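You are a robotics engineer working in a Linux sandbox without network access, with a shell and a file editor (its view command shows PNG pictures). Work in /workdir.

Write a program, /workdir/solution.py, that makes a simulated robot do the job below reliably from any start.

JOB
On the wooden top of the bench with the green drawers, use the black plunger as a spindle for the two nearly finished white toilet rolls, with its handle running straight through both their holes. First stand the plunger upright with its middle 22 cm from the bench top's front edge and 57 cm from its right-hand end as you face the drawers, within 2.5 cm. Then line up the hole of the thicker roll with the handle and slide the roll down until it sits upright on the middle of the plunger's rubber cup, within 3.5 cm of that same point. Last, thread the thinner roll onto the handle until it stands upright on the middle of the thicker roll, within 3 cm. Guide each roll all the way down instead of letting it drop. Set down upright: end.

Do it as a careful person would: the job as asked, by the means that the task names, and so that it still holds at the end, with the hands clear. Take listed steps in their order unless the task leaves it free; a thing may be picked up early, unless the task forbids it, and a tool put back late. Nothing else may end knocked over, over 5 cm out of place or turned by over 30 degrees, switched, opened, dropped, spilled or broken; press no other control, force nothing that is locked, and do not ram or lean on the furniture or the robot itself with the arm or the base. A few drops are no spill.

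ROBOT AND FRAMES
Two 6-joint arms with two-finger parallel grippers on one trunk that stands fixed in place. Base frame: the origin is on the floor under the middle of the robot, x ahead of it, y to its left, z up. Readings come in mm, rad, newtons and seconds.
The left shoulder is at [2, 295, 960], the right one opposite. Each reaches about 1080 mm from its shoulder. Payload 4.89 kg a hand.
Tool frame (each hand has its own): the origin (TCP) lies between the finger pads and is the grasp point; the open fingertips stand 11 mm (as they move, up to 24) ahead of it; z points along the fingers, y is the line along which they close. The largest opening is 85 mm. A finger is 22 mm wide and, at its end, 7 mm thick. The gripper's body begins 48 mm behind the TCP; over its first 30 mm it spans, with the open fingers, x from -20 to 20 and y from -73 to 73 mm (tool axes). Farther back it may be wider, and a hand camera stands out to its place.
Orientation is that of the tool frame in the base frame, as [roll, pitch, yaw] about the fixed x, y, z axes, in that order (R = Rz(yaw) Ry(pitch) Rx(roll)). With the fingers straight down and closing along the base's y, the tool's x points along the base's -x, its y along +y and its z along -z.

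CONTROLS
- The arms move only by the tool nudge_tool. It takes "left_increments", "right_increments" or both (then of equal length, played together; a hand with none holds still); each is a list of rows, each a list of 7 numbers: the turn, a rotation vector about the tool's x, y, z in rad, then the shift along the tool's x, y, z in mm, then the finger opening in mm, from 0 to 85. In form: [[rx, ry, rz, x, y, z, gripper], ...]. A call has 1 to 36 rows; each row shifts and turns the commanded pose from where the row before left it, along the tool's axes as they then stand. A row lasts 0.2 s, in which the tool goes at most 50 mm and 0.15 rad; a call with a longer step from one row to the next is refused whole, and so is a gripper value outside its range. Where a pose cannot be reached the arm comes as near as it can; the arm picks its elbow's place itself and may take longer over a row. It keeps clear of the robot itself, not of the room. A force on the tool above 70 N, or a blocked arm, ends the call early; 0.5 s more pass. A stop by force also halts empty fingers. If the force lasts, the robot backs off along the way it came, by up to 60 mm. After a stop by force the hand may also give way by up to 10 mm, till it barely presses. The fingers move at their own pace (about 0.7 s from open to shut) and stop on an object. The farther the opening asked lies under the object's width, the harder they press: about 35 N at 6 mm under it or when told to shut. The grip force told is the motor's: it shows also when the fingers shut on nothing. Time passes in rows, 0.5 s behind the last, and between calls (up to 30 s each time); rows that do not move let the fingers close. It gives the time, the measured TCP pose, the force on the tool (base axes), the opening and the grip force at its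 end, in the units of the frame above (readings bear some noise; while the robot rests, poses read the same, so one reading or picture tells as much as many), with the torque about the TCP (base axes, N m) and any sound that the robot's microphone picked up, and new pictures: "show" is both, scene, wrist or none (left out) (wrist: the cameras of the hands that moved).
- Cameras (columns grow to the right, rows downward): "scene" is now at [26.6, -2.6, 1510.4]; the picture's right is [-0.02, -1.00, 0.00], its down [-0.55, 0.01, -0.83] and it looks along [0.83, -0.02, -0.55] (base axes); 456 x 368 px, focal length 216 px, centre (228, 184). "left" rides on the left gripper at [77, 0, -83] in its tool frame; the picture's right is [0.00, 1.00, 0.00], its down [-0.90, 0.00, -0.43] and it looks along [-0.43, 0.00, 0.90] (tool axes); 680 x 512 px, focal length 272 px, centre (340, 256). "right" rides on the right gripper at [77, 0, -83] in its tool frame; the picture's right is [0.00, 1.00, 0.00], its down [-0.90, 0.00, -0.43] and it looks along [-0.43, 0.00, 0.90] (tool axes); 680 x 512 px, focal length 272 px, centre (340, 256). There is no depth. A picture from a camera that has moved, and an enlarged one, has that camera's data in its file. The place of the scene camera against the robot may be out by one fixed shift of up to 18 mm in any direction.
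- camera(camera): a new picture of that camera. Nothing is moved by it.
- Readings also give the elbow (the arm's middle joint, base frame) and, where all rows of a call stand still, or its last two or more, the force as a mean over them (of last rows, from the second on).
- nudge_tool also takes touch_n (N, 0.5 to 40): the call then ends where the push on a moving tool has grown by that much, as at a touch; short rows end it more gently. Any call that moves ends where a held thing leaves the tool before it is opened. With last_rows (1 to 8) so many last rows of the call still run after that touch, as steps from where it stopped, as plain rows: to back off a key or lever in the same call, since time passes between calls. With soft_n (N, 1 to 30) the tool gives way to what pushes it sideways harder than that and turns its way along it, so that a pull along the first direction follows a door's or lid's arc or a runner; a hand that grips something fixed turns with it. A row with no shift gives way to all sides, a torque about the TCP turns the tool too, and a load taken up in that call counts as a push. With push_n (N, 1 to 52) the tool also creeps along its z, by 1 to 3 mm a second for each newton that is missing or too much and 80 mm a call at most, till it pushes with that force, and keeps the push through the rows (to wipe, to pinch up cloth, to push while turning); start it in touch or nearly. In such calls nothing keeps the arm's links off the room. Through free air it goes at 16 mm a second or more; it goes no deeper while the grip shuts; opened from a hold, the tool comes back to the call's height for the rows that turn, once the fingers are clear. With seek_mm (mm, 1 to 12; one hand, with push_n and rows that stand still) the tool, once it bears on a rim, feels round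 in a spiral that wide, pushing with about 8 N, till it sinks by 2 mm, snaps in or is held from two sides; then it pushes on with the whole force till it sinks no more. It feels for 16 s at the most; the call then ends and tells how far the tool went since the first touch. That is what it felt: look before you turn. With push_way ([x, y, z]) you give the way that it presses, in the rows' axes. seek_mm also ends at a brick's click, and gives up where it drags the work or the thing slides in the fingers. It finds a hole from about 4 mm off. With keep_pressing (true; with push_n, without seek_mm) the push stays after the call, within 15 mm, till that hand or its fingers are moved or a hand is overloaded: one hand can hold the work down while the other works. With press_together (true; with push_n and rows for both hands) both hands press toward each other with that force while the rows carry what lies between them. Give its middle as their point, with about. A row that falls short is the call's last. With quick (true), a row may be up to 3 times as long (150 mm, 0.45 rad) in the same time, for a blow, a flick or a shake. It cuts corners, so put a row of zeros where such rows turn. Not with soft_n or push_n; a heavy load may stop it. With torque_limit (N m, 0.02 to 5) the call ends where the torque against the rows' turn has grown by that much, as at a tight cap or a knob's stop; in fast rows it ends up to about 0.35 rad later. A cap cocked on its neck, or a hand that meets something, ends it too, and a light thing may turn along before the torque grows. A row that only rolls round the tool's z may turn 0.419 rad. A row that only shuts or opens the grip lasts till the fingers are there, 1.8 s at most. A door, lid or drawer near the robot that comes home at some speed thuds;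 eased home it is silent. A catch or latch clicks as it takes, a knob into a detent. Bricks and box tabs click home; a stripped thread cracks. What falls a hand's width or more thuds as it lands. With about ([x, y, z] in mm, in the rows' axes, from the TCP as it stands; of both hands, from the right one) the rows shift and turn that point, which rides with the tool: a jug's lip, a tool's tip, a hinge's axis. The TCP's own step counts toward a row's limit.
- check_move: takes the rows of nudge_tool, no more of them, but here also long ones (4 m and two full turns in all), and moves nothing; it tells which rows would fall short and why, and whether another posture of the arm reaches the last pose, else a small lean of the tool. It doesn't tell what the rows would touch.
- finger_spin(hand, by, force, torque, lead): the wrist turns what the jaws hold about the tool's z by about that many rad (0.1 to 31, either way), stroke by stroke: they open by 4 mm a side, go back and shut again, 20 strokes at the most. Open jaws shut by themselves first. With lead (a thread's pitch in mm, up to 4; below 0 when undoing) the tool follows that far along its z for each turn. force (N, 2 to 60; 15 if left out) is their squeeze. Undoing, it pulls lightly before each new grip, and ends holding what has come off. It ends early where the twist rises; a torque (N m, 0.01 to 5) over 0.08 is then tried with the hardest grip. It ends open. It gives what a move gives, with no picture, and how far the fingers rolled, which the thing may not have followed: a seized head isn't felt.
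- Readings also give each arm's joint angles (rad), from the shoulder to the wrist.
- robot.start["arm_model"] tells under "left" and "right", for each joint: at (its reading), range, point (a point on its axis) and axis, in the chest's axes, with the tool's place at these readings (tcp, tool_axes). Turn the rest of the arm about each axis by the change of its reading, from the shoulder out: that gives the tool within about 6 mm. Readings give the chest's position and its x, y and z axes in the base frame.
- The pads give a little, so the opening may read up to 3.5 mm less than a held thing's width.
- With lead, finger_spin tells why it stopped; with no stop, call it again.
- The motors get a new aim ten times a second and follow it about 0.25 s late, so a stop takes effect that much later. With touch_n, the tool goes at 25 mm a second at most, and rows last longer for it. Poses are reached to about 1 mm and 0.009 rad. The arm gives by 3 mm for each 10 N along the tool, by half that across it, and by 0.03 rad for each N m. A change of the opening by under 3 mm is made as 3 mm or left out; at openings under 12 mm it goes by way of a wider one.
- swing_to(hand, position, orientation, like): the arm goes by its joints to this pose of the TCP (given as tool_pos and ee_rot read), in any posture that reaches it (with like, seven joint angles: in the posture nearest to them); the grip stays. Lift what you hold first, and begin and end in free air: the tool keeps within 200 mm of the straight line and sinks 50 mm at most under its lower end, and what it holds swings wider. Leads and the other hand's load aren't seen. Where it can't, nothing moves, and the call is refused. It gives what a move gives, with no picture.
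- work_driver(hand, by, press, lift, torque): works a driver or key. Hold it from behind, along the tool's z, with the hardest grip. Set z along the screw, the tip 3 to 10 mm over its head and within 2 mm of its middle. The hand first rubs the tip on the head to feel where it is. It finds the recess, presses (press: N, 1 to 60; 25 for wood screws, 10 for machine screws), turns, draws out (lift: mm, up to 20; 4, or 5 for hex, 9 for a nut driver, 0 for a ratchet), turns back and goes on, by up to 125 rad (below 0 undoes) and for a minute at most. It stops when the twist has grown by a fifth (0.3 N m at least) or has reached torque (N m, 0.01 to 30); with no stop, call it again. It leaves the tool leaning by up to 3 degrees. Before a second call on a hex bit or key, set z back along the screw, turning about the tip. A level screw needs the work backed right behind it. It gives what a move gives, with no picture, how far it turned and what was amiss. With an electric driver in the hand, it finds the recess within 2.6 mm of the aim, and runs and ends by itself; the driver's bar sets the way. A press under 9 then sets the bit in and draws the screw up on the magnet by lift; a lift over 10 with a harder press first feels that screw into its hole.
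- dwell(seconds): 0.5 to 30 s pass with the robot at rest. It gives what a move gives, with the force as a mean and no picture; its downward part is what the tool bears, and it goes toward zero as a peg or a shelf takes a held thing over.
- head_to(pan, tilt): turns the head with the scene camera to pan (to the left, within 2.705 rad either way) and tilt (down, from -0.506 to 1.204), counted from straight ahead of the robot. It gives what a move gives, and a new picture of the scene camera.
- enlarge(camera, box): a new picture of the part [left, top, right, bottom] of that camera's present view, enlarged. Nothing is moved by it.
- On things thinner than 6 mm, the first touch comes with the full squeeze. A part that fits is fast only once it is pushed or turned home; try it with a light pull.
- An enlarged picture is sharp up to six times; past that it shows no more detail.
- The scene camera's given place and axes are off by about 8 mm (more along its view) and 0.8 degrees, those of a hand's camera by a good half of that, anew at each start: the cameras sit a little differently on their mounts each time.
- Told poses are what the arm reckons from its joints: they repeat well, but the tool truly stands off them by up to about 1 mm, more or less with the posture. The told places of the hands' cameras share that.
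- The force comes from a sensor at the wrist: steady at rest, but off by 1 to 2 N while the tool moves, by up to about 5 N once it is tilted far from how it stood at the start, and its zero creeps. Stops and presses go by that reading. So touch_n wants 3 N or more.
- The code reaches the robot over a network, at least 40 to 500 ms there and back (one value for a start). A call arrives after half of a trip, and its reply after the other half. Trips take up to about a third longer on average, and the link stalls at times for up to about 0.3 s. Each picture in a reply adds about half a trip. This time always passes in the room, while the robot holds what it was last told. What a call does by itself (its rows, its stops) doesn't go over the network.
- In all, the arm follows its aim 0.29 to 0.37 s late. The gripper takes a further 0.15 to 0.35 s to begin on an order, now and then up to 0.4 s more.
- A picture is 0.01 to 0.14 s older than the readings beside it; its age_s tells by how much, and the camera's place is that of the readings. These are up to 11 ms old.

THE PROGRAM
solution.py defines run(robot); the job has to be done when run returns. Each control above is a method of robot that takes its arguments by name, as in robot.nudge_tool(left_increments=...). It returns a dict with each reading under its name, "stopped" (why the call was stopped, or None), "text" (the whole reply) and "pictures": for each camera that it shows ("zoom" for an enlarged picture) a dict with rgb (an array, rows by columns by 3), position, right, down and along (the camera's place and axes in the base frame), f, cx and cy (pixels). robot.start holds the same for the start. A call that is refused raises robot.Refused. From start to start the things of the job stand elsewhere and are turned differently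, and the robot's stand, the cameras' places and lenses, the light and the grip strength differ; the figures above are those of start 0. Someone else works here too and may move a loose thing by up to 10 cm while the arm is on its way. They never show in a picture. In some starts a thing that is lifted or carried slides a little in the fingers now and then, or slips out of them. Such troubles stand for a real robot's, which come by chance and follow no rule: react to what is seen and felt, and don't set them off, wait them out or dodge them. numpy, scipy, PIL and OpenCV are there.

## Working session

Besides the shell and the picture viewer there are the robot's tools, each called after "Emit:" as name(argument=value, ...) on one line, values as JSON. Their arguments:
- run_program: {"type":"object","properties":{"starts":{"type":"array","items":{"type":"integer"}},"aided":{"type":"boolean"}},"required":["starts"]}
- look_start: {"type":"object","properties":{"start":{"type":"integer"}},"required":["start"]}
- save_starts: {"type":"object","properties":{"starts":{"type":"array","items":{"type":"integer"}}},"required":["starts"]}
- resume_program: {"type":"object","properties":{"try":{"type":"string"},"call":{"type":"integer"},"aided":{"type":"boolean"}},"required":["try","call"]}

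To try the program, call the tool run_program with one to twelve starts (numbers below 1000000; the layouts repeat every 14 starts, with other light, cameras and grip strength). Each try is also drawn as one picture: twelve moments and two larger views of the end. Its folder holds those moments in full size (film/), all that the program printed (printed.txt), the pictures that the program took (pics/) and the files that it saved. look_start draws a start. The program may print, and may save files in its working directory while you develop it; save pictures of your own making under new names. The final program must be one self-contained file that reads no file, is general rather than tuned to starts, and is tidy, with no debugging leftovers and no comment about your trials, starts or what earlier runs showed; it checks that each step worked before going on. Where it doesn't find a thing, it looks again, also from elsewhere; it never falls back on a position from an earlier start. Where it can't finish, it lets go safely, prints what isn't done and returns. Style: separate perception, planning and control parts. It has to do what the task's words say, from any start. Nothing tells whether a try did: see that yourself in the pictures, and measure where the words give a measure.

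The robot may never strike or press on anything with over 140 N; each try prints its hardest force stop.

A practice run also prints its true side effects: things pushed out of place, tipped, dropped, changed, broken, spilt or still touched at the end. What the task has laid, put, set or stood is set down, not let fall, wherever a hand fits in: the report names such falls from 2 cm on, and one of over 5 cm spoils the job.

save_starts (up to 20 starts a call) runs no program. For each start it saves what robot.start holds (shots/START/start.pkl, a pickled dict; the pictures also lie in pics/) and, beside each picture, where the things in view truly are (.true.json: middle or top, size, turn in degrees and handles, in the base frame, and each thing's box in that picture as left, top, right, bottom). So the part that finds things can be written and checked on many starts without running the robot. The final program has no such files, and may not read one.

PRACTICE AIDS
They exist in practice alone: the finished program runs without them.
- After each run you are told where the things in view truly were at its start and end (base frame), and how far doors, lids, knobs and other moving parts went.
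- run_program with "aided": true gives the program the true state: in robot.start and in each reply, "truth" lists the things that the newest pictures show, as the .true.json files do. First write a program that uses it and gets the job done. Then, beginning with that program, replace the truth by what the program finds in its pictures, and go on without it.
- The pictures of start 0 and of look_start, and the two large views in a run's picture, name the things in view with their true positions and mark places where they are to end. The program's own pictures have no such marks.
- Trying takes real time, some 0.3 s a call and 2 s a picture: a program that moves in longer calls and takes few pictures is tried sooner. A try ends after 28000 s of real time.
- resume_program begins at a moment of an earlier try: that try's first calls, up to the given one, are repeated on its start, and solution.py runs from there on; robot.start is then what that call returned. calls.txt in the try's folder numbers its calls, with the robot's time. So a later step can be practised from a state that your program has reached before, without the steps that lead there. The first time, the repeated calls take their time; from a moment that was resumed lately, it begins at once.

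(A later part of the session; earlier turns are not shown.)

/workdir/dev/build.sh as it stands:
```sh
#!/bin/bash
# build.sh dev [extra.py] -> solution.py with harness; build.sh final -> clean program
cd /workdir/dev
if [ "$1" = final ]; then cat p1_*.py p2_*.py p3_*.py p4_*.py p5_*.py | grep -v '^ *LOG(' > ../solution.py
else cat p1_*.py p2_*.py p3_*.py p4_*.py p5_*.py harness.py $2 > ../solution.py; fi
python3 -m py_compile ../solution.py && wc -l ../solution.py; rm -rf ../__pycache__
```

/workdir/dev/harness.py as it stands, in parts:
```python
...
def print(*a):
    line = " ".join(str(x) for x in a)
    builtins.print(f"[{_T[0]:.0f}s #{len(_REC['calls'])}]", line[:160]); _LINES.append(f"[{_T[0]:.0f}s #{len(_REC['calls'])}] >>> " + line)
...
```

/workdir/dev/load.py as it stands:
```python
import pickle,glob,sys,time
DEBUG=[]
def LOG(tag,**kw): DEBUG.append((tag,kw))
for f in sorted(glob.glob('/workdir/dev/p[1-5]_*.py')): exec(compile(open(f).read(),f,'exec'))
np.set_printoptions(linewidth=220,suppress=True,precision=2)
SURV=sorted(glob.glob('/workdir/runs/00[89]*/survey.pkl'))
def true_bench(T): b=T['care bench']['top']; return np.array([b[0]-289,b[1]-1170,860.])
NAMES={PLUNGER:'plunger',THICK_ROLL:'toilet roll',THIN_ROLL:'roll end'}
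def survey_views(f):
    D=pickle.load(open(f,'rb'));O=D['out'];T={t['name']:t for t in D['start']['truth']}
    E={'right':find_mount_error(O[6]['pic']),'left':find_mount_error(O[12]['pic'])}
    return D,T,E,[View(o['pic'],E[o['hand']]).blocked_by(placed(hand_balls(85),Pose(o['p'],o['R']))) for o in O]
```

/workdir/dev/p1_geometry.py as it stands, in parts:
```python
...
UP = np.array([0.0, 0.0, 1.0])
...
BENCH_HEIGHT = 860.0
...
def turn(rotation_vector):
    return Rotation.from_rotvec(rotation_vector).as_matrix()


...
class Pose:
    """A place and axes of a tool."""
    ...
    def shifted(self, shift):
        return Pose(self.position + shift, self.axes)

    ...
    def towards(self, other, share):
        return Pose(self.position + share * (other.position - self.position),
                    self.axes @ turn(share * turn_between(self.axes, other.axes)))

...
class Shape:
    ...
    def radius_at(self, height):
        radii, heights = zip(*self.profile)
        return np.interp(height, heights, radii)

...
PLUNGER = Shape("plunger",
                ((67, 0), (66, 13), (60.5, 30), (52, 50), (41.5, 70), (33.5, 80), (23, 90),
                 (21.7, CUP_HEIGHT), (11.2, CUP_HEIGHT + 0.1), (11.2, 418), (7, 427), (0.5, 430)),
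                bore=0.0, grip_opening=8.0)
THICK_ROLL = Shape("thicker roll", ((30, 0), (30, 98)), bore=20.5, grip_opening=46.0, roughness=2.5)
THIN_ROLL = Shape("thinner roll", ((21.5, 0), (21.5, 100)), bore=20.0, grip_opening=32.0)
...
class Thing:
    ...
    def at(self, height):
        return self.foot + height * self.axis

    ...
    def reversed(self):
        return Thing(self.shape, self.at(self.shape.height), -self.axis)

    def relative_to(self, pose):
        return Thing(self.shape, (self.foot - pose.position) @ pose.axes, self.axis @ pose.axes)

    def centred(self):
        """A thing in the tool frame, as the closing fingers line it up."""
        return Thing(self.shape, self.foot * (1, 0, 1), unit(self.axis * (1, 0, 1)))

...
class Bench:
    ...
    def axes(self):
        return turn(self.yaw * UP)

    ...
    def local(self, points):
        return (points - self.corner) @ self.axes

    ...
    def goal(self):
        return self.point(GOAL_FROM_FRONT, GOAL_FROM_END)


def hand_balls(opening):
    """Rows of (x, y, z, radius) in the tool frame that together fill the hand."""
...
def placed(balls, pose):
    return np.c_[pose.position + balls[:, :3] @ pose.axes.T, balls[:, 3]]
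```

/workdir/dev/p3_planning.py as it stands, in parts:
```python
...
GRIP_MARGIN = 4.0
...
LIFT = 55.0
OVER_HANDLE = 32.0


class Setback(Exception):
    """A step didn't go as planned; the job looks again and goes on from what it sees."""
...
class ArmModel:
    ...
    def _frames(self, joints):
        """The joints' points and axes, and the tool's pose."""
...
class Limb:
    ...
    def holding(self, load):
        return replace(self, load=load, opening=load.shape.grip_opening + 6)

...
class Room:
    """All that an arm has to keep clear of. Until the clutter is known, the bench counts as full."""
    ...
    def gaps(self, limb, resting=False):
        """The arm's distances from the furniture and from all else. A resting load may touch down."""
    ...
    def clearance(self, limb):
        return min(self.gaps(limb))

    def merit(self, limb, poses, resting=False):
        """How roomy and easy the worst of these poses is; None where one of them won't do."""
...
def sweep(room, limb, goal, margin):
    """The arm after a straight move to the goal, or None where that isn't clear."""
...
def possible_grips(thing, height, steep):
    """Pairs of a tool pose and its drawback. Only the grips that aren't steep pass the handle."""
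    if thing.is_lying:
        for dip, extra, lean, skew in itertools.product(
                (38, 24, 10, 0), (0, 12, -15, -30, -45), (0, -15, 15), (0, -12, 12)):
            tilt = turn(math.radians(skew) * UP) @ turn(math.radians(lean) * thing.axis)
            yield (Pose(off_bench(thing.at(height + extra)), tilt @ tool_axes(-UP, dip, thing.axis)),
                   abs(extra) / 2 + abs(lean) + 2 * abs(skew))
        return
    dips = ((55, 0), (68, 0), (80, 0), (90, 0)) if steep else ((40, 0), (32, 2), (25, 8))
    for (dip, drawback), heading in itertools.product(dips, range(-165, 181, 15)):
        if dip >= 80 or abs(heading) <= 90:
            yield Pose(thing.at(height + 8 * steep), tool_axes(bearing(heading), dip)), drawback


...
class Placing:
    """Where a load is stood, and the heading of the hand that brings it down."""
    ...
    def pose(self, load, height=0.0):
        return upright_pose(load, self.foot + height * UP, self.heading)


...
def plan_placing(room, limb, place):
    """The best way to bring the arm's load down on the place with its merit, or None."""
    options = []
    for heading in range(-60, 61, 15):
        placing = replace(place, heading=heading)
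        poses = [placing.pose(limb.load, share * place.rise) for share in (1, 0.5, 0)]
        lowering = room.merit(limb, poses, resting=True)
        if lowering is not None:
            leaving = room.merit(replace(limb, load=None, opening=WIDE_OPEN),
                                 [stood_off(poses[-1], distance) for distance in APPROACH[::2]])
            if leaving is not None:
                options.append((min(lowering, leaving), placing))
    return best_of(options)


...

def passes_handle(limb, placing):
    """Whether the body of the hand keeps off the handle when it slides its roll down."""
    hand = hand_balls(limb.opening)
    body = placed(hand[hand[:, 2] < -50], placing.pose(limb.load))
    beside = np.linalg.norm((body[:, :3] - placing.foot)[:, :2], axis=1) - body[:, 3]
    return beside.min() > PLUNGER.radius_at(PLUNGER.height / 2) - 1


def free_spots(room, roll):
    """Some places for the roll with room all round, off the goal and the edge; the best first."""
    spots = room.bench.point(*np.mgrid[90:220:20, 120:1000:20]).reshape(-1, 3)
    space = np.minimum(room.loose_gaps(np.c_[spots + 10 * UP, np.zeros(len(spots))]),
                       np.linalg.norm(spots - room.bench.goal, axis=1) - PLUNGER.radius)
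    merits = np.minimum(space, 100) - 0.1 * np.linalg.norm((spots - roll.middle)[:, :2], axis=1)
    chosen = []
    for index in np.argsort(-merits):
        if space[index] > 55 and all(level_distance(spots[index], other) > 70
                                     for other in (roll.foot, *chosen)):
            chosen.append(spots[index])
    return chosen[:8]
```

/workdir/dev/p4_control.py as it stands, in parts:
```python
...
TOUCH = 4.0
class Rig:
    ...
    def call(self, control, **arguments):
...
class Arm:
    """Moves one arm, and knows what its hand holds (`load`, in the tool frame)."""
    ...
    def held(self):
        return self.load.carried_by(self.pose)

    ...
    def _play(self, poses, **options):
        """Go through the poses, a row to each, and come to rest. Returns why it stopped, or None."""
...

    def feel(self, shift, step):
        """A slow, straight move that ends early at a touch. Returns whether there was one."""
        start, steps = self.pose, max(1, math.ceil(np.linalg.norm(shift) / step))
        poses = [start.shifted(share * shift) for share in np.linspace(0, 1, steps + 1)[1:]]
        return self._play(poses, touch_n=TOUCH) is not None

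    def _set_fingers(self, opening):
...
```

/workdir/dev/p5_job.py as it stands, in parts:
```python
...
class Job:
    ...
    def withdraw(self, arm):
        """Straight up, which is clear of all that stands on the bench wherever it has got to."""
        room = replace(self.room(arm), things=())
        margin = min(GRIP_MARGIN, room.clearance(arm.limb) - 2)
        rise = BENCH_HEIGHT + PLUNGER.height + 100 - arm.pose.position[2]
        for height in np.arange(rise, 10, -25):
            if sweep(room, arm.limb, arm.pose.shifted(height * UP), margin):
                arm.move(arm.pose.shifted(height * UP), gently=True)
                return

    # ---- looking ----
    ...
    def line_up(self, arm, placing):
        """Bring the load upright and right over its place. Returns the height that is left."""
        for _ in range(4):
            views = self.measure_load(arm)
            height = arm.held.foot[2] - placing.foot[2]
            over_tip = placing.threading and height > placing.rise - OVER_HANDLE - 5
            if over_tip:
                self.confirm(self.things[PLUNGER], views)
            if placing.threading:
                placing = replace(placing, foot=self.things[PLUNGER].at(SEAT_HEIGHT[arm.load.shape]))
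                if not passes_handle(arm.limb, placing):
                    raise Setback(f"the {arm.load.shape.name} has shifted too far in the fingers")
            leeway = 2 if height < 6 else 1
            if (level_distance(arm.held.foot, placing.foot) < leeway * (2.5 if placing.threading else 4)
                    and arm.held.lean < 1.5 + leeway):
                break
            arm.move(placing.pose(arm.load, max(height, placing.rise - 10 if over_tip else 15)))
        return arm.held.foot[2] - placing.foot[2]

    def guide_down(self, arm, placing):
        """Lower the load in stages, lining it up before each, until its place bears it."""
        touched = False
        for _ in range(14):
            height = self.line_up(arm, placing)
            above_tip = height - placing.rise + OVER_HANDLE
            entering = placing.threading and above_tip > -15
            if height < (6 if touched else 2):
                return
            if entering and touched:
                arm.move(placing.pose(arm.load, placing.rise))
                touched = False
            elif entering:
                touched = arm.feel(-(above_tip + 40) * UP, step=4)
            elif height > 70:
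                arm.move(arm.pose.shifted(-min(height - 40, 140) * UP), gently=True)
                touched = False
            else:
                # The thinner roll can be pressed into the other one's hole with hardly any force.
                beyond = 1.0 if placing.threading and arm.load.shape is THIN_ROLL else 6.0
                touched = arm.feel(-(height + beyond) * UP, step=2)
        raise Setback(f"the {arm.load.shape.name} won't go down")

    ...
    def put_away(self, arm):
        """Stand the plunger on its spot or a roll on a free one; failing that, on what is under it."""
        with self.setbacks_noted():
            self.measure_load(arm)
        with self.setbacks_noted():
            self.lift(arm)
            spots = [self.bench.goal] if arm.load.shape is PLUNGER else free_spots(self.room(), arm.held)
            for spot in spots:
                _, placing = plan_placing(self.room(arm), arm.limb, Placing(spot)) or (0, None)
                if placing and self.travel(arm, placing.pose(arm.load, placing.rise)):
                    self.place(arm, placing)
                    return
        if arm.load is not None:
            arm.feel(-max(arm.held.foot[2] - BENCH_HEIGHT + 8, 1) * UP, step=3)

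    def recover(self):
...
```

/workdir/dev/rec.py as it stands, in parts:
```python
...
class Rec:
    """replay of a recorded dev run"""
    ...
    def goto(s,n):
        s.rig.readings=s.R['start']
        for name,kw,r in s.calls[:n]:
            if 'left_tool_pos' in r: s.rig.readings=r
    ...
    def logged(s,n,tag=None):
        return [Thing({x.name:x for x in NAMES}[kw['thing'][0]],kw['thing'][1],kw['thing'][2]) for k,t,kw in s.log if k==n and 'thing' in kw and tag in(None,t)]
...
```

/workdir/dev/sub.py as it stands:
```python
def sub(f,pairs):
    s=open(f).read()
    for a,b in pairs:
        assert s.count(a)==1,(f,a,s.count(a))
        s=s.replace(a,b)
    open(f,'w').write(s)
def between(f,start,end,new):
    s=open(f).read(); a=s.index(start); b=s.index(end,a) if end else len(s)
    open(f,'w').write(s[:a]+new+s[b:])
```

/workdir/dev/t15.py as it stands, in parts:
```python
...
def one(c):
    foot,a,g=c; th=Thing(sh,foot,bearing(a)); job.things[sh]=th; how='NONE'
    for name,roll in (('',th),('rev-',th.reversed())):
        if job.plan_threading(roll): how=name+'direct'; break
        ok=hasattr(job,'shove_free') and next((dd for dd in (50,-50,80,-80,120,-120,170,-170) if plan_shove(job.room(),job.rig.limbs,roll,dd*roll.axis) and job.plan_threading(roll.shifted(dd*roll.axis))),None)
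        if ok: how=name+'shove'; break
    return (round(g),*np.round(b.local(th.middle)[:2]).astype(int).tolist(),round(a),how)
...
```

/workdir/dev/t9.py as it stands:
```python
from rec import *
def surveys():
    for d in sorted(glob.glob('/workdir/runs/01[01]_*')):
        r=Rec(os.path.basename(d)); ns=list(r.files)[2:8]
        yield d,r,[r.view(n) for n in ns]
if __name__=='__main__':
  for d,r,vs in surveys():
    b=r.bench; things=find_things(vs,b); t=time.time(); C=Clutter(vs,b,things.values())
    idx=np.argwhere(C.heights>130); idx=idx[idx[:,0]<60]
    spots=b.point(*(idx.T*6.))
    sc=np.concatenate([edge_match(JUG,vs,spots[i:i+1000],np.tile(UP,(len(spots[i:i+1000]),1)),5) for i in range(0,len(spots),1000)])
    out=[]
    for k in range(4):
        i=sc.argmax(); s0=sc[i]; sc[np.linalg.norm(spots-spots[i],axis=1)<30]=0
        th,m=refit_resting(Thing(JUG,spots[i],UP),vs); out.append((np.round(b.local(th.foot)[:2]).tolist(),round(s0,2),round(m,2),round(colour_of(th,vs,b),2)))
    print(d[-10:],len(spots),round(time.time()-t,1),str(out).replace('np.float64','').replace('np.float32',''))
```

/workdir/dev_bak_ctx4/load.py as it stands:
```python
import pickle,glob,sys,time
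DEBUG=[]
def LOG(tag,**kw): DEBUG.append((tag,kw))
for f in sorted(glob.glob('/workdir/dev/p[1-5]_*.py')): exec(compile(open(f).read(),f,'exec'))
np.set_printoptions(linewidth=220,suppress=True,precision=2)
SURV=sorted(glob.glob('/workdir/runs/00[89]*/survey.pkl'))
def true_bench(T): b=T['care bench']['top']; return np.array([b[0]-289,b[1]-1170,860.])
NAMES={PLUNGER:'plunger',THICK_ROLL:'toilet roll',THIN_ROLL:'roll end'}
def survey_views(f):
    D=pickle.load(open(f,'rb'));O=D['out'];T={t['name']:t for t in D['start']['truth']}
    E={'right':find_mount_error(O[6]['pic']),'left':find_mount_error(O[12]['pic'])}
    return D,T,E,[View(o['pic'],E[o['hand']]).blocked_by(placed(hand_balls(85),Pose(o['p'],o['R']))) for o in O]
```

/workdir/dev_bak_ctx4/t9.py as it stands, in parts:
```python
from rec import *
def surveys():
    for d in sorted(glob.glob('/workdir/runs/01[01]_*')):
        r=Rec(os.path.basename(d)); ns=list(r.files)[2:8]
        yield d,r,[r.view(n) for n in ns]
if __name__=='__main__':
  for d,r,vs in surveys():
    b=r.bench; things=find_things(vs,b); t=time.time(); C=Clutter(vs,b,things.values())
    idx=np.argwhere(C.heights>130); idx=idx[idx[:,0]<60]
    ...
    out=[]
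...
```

View /workdir/runs/016_start11/film.png

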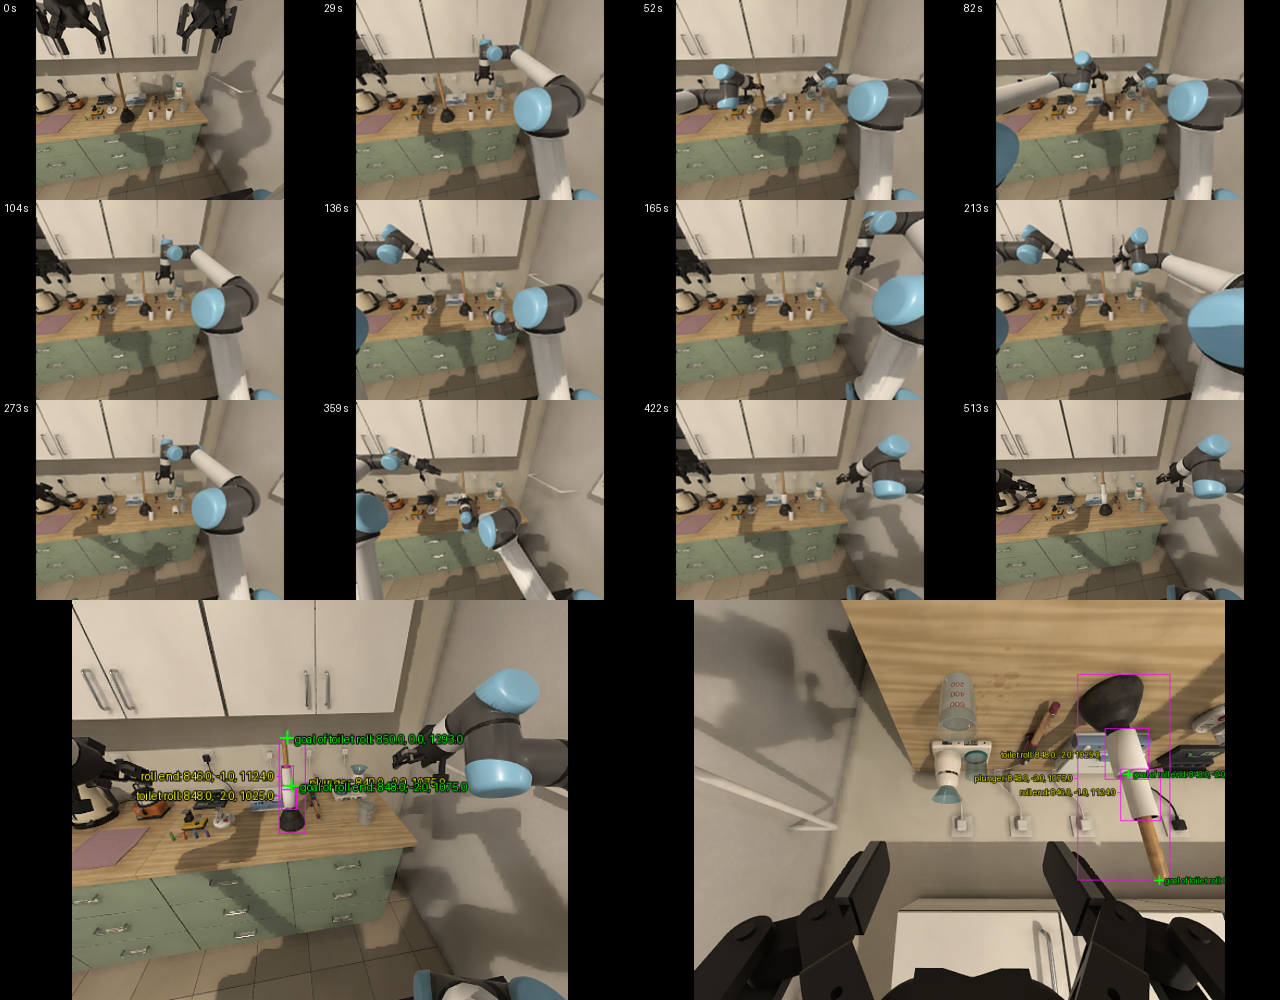

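```bash
cd /workdir/dev; cat rec.py; cat > t19.py <<'EOF'
from rec import *
r=Rec('../runs/016_start11'); b=r.bench
for n in (157,160,163,166,172,175,184,187):
    r.goto(n); arm=r.rig.arms['right']; l=arm.limb
    room=Room(b,None)
    balls=l.model.balls(l.joints)
    f,e,h=b.local(balls[:,:3]).T
    g=np.where((f<0)&(h>0),np.hypot(f,h),np.maximum(-f,h))-balls[:,3]
    i=g.argmin()
    print(n,np.round(l.pose.position),np.round(l.joints,2),i,len(balls),np.round(b.local(balls[i,:3])),balls[i,3],round(g[i],1), r.R['calls'][n-1][2]['stopped'])
pts,ax,tool=l.model._frames(l.joints); print(np.round(b.local(pts))); print(np.round(ax,2)); print(r.R['calls'][186][2]['right_elbow'],pts[2])
print(np.round(np.c_[b.local(balls[:,:3]),balls[:,3],g]))
EOF
python3 t19.py; ls ../runs/016_start11/film
```

```text
from load import *
import json,os,mont
from PIL import Image
class Rec:
    """replay of a recorded dev run"""
    def __init__(s,d):
        s.d='/workdir/runs/'+d; s.R=pickle.load(open(s.d+'/rec.pkl','rb')); s.calls=s.R['calls']; s.log=s.R['log']
        class FR:
            start=s.R['start']; Refused=Exception
        s.rig=Rig(FR)
        for n,a in s.rig.arms.items(): a.mount_error=s.R['errors'][n]
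        s.bench=Bench(*s.R['bench'])
        fs=sorted((f for f in glob.glob(s.d+'/pics/*.png') if not os.path.basename(f).startswith('000_')),key=lambda f:int(os.path.basename(f).split('_')[0]))
        s.files=dict(zip([i+1 for i,c in enumerate(s.calls) if c[2]['pictures']],fs))
    def goto(s,n):
        s.rig.readings=s.R['start']
        for name,kw,r in s.calls[:n]:
            if 'left_tool_pos' in r: s.rig.readings=r
    def pic(s,n):
        name,kw,r=s.calls[n-1]; cam=list(r['pictures'])[0]
        p=dict(r['pictures'][cam]); p['rgb']=np.array(Image.open(s.files[n]).convert('RGB')); return cam,p
    def view(s,n):
        s.goto(n); cam,p=s.pic(n); v=s.rig.view(cam,p); v.rgb=p['rgb']; v.cam=cam; return v
    def truth(s,n,shape):
        for name,kw,r in s.calls[:n][::-1]:
            for t in r.get('truth') or []:
                if t['name']==NAMES[shape]: return t
    def logged(s,n,tag=None):
        return [Thing({x.name:x for x in NAMES}[kw['thing'][0]],kw['thing'][1],kw['thing'][2]) for k,t,kw in s.log if k==n and 'thing' in kw and tag in(None,t)]
def draw(v,things,scale=2):
    im=cv2.resize(v.rgb,None,fx=scale,fy=scale,interpolation=cv2.INTER_CUBIC)
    for th in things:
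        o=Outline(th.shape,v,th.foot[None],th.axis[None]); px,seen=v.project(o.points[0])
        for p,s_,va in zip(px,seen,o.valid[0]):
            if va and abs(p).max()<3000: cv2.circle(im,tuple(int(x) for x in (p+.5)*scale),1 if scale<3 else 2,(0,255,0) if s_ else (255,0,0),-1)
    return im
157 [ 845.   -4. 1060.] [0.46 0.99 1.22 3.77 2.03 0.01] 30 36 [-27. 566.  76.] 46.0 34.3 None
160 [ 843.   -5. 1028.] [0.46 1.05 1.21 3.84 2.03 0.01] 30 36 [-25. 567.  39.] 46.0 0.6 None
163 [ 844.   -5. 1030.] [0.46 1.04 1.21 3.84 2.03 0.01] 30 36 [-25. 567.  41.] 46.0 1.6 stopped in row 4 (right hand): the arm was blocked (forearm on something outside); the commanded pose is now the measured one
166 [ 845.   -5. 1034.] [0.46 1.05 1.2  3.86 2.03 0.01] 30 36 [-22. 569.  41.] 46.0 -0.0 stopped in row 8 (right hand): the arm was blocked (forearm on something outside); the commanded pose is now the measured one
172 [ 844.   -5. 1026.] [0.46 1.04 1.21 3.83 2.03 0.01] 30 36 [-26. 567.  40.] 46.0 1.4 None
175 [ 845.   -5. 1028.] [0.46 1.04 1.21 3.83 2.03 0.01] 30 36 [-25. 567.  41.] 46.0 1.7 stopped in row 5 (right hand): the arm was blocked (forearm on something outside); the commanded pose is now the measured one
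184 [ 845.   -5. 1023.] [0.46 1.04 1.22 3.82 2.03 0.03] 30 36 [-27. 566.  40.] 46.0 1.8 None
187 [ 845.   -5. 1025.] [0.46 1.04 1.21 3.83 2.03 0.03] 30 36 [-25. 567.  41.] 46.0 1.8 stopped in row 6 (right hand): the arm was blocked (forearm on something outside); the commanded pose is now the measured one
[[-568.  150.  100.]
 [-629.  274.  100.]
 [-242.  319.  313.]
 [  31.  453.   66.]
 [ -25.  567.   66.]
 [  75.  567.  166.]]
[[ 0.    0.    1.  ]
 [-0.44  0.9   0.  ]
 [-0.44  0.9  -0.  ]
 [ 0.44 -0.9  -0.  ]
 [ 0.    0.   -1.  ]
 [ 1.   -0.    0.  ]]
[387.0, -252.0, 1173.1] [ 387.05 -252.14 1173.31]
[[-629.  274.  100.   60.  577.]
 [-596.  290.  121.   60.  549.]
 [-563.  307.  143.   60.  521.]
 [-530.  323.  164.   60.  495.]
 [-497.  339.  185.   60.  471.]
 [-464.  355.  207.   60.  448.]
 [-431.  372.  228.   60.  428.]
 [-398.  388.  249.   60.  410.]
 [-365.  404.  271.   60.  395.]
 [-332.  420.  292.   60.  382.]
 [-299.  437.  313.   60.  373.]
 [-299.  437.  313.   62.  371.]
 [-280.  397.  313.   62.  358.]
 [-261.  358.  313.   62.  346.]
 [-242.  319.  313.   62.  334.]
 [-242.  319.  313.   45.  351.]
 [-211.  334.  286.   45.  310.]
 [-181.  349.  258.   45.  270.]
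 [-151.  364.  231.   45.  231.]
 [-120.  379.  203.   45.  191.]
 [ -90.  394.  176.   45.  152.]
 [ -60.  408.  148.   45.  115.]
 [ -30.  423.  121.   45.   79.]
 [   1.  438.   93.   45.   48.]
 [  31.  453.   66.   45.   21.]
 [  42.  431.   66.   46.   20.]
 [  25.  465.   66.   46.   20.]
 [   8.  499.   66.   46.   20.]
 [  -8.  533.   66.   46.   20.]
 [ -25.  567.   66.   46.   24.]
 [ -25.  567.   41.   46.    2.]
 [ -25.  567.   82.   46.   40.]
 [ -25.  567.  124.   46.   80.]
 [ -25.  567.  166.   46.  121.]
 [ -50.  567.  166.   46.  127.]
 [ -25.  567.  166.   46.  121.]]
00_0s.png
01_29s.png
02_52s.png
03_82s.png
04_104s.png
05_136s.png
06_165s.png
07_213s.png
08_273s.png
09_359s.png
10_422s.png
11_513s.png
```

```bash
cd /workdir/dev; cat > t19.py <<'EOF'
from rec import *
r=Rec('016_start11'); b=r.bench
th=r.logged(139)[0]
r.goto(139); grip=r.rig.arms['right'].pose
r.goto(128); l=r.rig.arms['right'].limb
for t in (th,th.reversed()):
    load=t.relative_to(grip).centred(); print(np.round(load.foot),np.round(load.axis,2))
    pl=Placing(np.array([849,-2,976.]),True,0); room=Room(b,None)
    p=pl.pose(load); m=l.holding(load).at(p)
    if m is None: print('no ik'); continue
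    balls=m.model.balls(m.joints); f,e,h=b.local(balls[:,:3]).T
    g=np.where((f<0)&(h>0),np.hypot(f,h),np.maximum(-f,h))-balls[:,3]
    print(np.round(p.position),np.round(p.axes[:,2],2),np.round(m.joints,2),g.min())
for n in (147,150,159,186):
    r.goto(n); h=r.logged(n,'held')[0].relative_to(r.rig.arms['right'].pose); print(n,np.round(h.foot),np.round(h.axis,2))
EOF
python3 t19.py
```

```text
[41. -0.  4.] [-1.    0.   -0.05]
[ 847.   -2. 1018.] [ 1.    0.   -0.05] [0.46 1.03 1.23 3.77 2.03 0.03] 9.328982453540782
[-55.   0.  -1.] [ 1.   -0.    0.05]
no ik
147 [44.  1.  2.] [-1.  0. -0.]
150 [43.  0.  2.] [-1.  0.  0.]
159 [43.  0.  3.] [-1.    0.02 -0.01]
186 [44.  0.  3.] [-1.    0.02 -0.01]
```

```bash
cd /workdir; cat runs/01[3-6]*/log.txt | grep -o "stopped in.*" | sed 's/row [0-9]*/row N/; s/\(left\|right\) hand/hand/; s/[0-9.]* N/X N/' | sort | uniq -c; cd dev; python3 - <<'EOF'
import pickle,glob,re,collections
c=collections.Counter()
for f in glob.glob('../runs/01*/rec.pkl'):
    for n,k,r in pickle.load(open(f,'rb'))['calls']:
        if r.get('stopped'): c[re.sub(r'[-0-9.]+','#',r['stopped']).replace('left hand','hand').replace('right hand','hand')]+=1
for k,v in c.items(): print(v,k)
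EOF
```

```text
      5 stopped in rowX N (hand): the arm was blocked (forearm on somethi
     17 stopped in rowX N (hand): the force on the tool changed by as mu
     24 stopped in rowX N (hand): the force on the tool changed by as muc
      2 stopped in rowX N (hand): the force on the tool changed by as much
      1 stopped in rowX N (hand): the held thing left the tool; the comm
      2 stopped in rowX N (hand): the held thing left the tool; the comma
73 stopped in row # (hand): the force on the tool changed by as much as was asked; the commanded pose now lies on the row's line, as far along as the tool got
4 stopped in row # (hand): the held thing left the tool; the commanded pose is now the measured one
5 stopped in row # (hand): the arm was blocked (forearm on something outside); the commanded pose is now the measured one
```

```bash
cd /workdir/dev; python3 - <<'EOF'
from sub import *
sub('p4_control.py',[
("""        return self._play(poses, touch_n=TOUCH) is not None
""","""        stopped = self._play(poses, touch_n=TOUCH)
        if stopped and "blocked" in stopped:
            raise Setback(f"the {self.name} arm is blocked")
        return stopped is not None
"""),
("""    def feel(self, shift, step):
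        \"\"\"A slow, straight move that ends early at a touch. Returns whether there was one.\"\"\"
        start, steps = self.pose, max(1, math.ceil(np.linalg.norm(shift) / step))
        poses = [start.shifted(share * shift) for share in np.linspace(0, 1, steps + 1)[1:]]
""","""    def lower(self, distance, step):
        \"\"\"A slow move straight down that ends early at a touch. Returns whether there was one.\"\"\"
        depths = np.linspace(0, distance, max(1, math.ceil(distance / step)) + 1)[1:]
        poses = [self.pose.shifted(-depth * UP) for depth in depths]
"""),
])
sub('p3_planning.py',[
("""        for dip, extra, lean, skew in itertools.product(
                (38, 24, 10, 0), (0, 12, -15, -30, -45), (0, -15, 15), (0, -12, 12)):
""","""        for dip, extra, lean, skew in itertools.product(
                (38, 24, 12, 0), (0, 12, -15, -30, -45), (0, -15, 15), (0, -12, 12)):
"""),
("abs(extra) / 2 + abs(lean) + 2 * abs(skew))","max(0, 24 - dip) + abs(extra) / 2 + abs(lean) + 2 * abs(skew))"),
("""        lowering = room.merit(limb, poses, resting=True)
        if lowering is not None:
""","""        tipped = Pose(poses[-1].position, poses[-1].axes @ turn((0, -TIPPING_ALLOWED, 0)))
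        lowering = room.merit(limb, poses + [tipped], resting=True)
        if lowering is not None:
"""),
("OVER_HANDLE = 32.0\n","OVER_HANDLE = 32.0\nTIPPING_ALLOWED = 0.09\n"),
])
between('p3_planning.py','def passes_handle','def free_spots','''def fits_down(room, limb, placing):
    """Whether the arm keeps off the furniture, and the hand off the handle, with the load set down."""
    down = limb.at(placing.pose(limb.load))
    if down is None or room.gaps(down, resting=True)[0] < GRIP_MARGIN:
        return False
    hand = hand_balls(limb.opening)
    body = placed(hand[hand[:, 2] < -50], down.pose)
    beside = np.linalg.norm((body[:, :3] - placing.foot)[:, :2], axis=1) - body[:, 3]
    return not placing.threading or beside.min() > PLUNGER.radius_at(PLUNGER.height / 2) - 1


def free_travel(room, limb, shift):
    """How much of the shift the arm itself can make, in mm, without coming near the furniture."""
    room, limb = replace(room, things=()), replace(limb, load=None)
    margin = min(GRIP_MARGIN, room.clearance(limb) - 2)
    shares = (share for share in np.linspace(1, 0.05, 20)
              if sweep(room, limb, limb.pose.shifted(share * shift), margin))
    return next(shares, 0.0) * np.linalg.norm(shift)


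''')
sub('p5_job.py',[
("""        room = replace(self.room(arm), things=())
        margin = min(GRIP_MARGIN, room.clearance(arm.limb) - 2)
        rise = BENCH_HEIGHT + PLUNGER.height + 100 - arm.pose.position[2]
        for height in np.arange(rise, 10, -25):
            if sweep(room, arm.limb, arm.pose.shifted(height * UP), margin):
                arm.move(arm.pose.shifted(height * UP), gently=True)
                return
""","""        rise = BENCH_HEIGHT + PLUNGER.height + 100 - arm.pose.position[2]
        if rise > 10:
            arm.move(arm.pose.shifted(free_travel(self.room(arm), arm.limb, rise * UP) * UP), gently=True)
"""),
("""                if not passes_handle(arm.limb, placing):
                    raise Setback(f"the {arm.load.shape.name} has shifted too far in the fingers")
""","""            if not fits_down(self.room(), arm.limb, placing):
                raise Setback(f"the {arm.load.shape.name} has shifted too far in the fingers")
"""),
("arm.feel(-(above_tip + 40) * UP, step=4)","arm.lower(above_tip + 40, step=4)"),
("arm.feel(-(height + beyond) * UP, step=2)","arm.lower(height + beyond, step=2)"),
("""            arm.feel(-max(arm.held.foot[2] - BENCH_HEIGHT + 8, 1) * UP, step=3)
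""","""            drop = max(arm.held.foot[2] - BENCH_HEIGHT + 8, 0)
            arm.lower(free_travel(self.room(arm), arm.limb, -drop * UP), step=3)
"""),
])
EOF
cat > x_drop.py <<'EOF'

# dev: force a drop once per run; the case is drawn from the start's readings
_orig_run = run
def run(robot):
    rng = np.random.default_rng(int(robot.start["pictures"]["scene"]["rgb"].astype(np.int64).sum()))
    shape, phase = (THICK_ROLL, THIN_ROLL)[rng.integers(2)], round(rng.uniform(0.3, 1.0), 2)
    done = []
    def drop(arm):
        done.append(1); print("FORCED DROP", shape.name, phase)
        arm.rig.call("nudge_tool", **{f"{arm.name}_increments": [[0.0] * 6 + [70.0]]})
        arm.rig.call("nudge_tool", **{f"{arm.name}_increments": [[0.0] * 6 + [arm.opening]]})
        lost, arm.load = arm.held, None
        raise Setback("forced", lost)
    old_move = Arm.move
    def move(self, goal, gently=False):
        if not done and self.load is not None and self.load.shape is shape:
            z0, z1 = self.pose.position[2], goal.position[2]
            if z1 - z0 > 200:
                old_move(self, self.pose.towards(goal, phase)); drop(self)
        old_move(self, goal, gently)
    Arm.move = move
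    _orig_run(robot)
EOF
export OMP_NUM_THREADS=1; timeout 250 python3 t15.py 014_start10 thick 100; timeout 250 python3 t15.py 016_start11 thick 100;  ./build.sh dev x_drop.py
```

```text
['014_start10', 'thick', '100'] {'direct': 97, 'rev-direct': 2, 'NONE': 1} 54
-1/173,493/-28:NONE -1/200,472/12:rev-d 0/99,466/153:rev-d
['016_start11', 'thick', '100'] {'direct': 95, 'rev-direct': 3, 'NONE': 2} 61
-1/171,494/-38:NONE -1/173,492/-28:NONE -1/196,473/9:rev-d 0/183,274/219:rev-d 0/194,275/217:rev-d
1698 ../solution.py
```

```bash
cd /workdir/dev; export OMP_NUM_THREADS=1; timeout 550 python3 t4.py 2>&1 | cut -c1-130 | grep -v "^ *plunger ('" | awk '{printf "%s |", $0} /thinner/{print ""}' | sed "s/'//g; s/  */ /g; s/spread 85.0,//g; s/ roll//g" | cut -c1-260
```

```text
010_start0 [ 576.15 -569.06 860. ] | thicker [127.5 307. ] direct (right, head, 0, dip, 40, spread, 85.0, place, 15) 0.5 | thinner [ 84.76 530.05] direct (right, head, 15, dip, 40, spread, 85.0, place, 15) 0.9 |
011_start1 [ 578.98 -568.49 860. ] | thicker [ 45.3 356.6] direct (right, head, 0, dip, 40, spread, 85.0, place, 15) 0.6 | thinner [ 81.5 523.51] direct (right, head, 15, dip, 40, spread, 85.0, place, 15) 0.9 |
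011_start2 [ 576.12 -570.57 860. ] | thicker [ 71.01 265.01] direct (right, head, 0, dip, 40, spread, 85.0, place, 15) 0.6 | thinner [104. 531.99] direct (right, head, 15, dip, 40, spread, 85.0, place, 15) 1.0 |
011_start3 [ 575.46 -570.53 860. ] | thicker [112.47 381.25] direct (right, head, 15, dip, 40, spread, 85.0, place, 15) 0.7 | thinner [ 89.51 502.79] direct (right, head, 15, dip, 40, spread, 85.0, place, 15) 0.7 |
011_start4 [ 624.09 -572.84 860. ] | thicker [121.55 319.99] direct (right, head, 0, dip, 32, spread, 85.0, place, 15) 0.6 | thinner [105.99 522. ] direct (right, head, 15, dip, 32, spread, 85.0, place, 15) 0.9 |
011_start5 [ 579.1 -519.77 860. ] | thicker [272.25 238. ] aside1 [130. 320.] (right, head, 0, dip, 80, spread, 85.0, place, -15) 2.1 | thinner [ 99.7 520.25] direct (left, head, -30, dip, 40, spread, 85.0, place, -15) 1.1 |
011_start8 [ 624.59 -572.6 860. ] | thicker [232.3 290. ] direct (right, head, -60, dip, 40, spread, 85.0, place, 30) 0.6 | thinner [121.7 510.55] direct (right, head, 15, dip, 32, spread, 85.0, place, 15) 0.9 |
```

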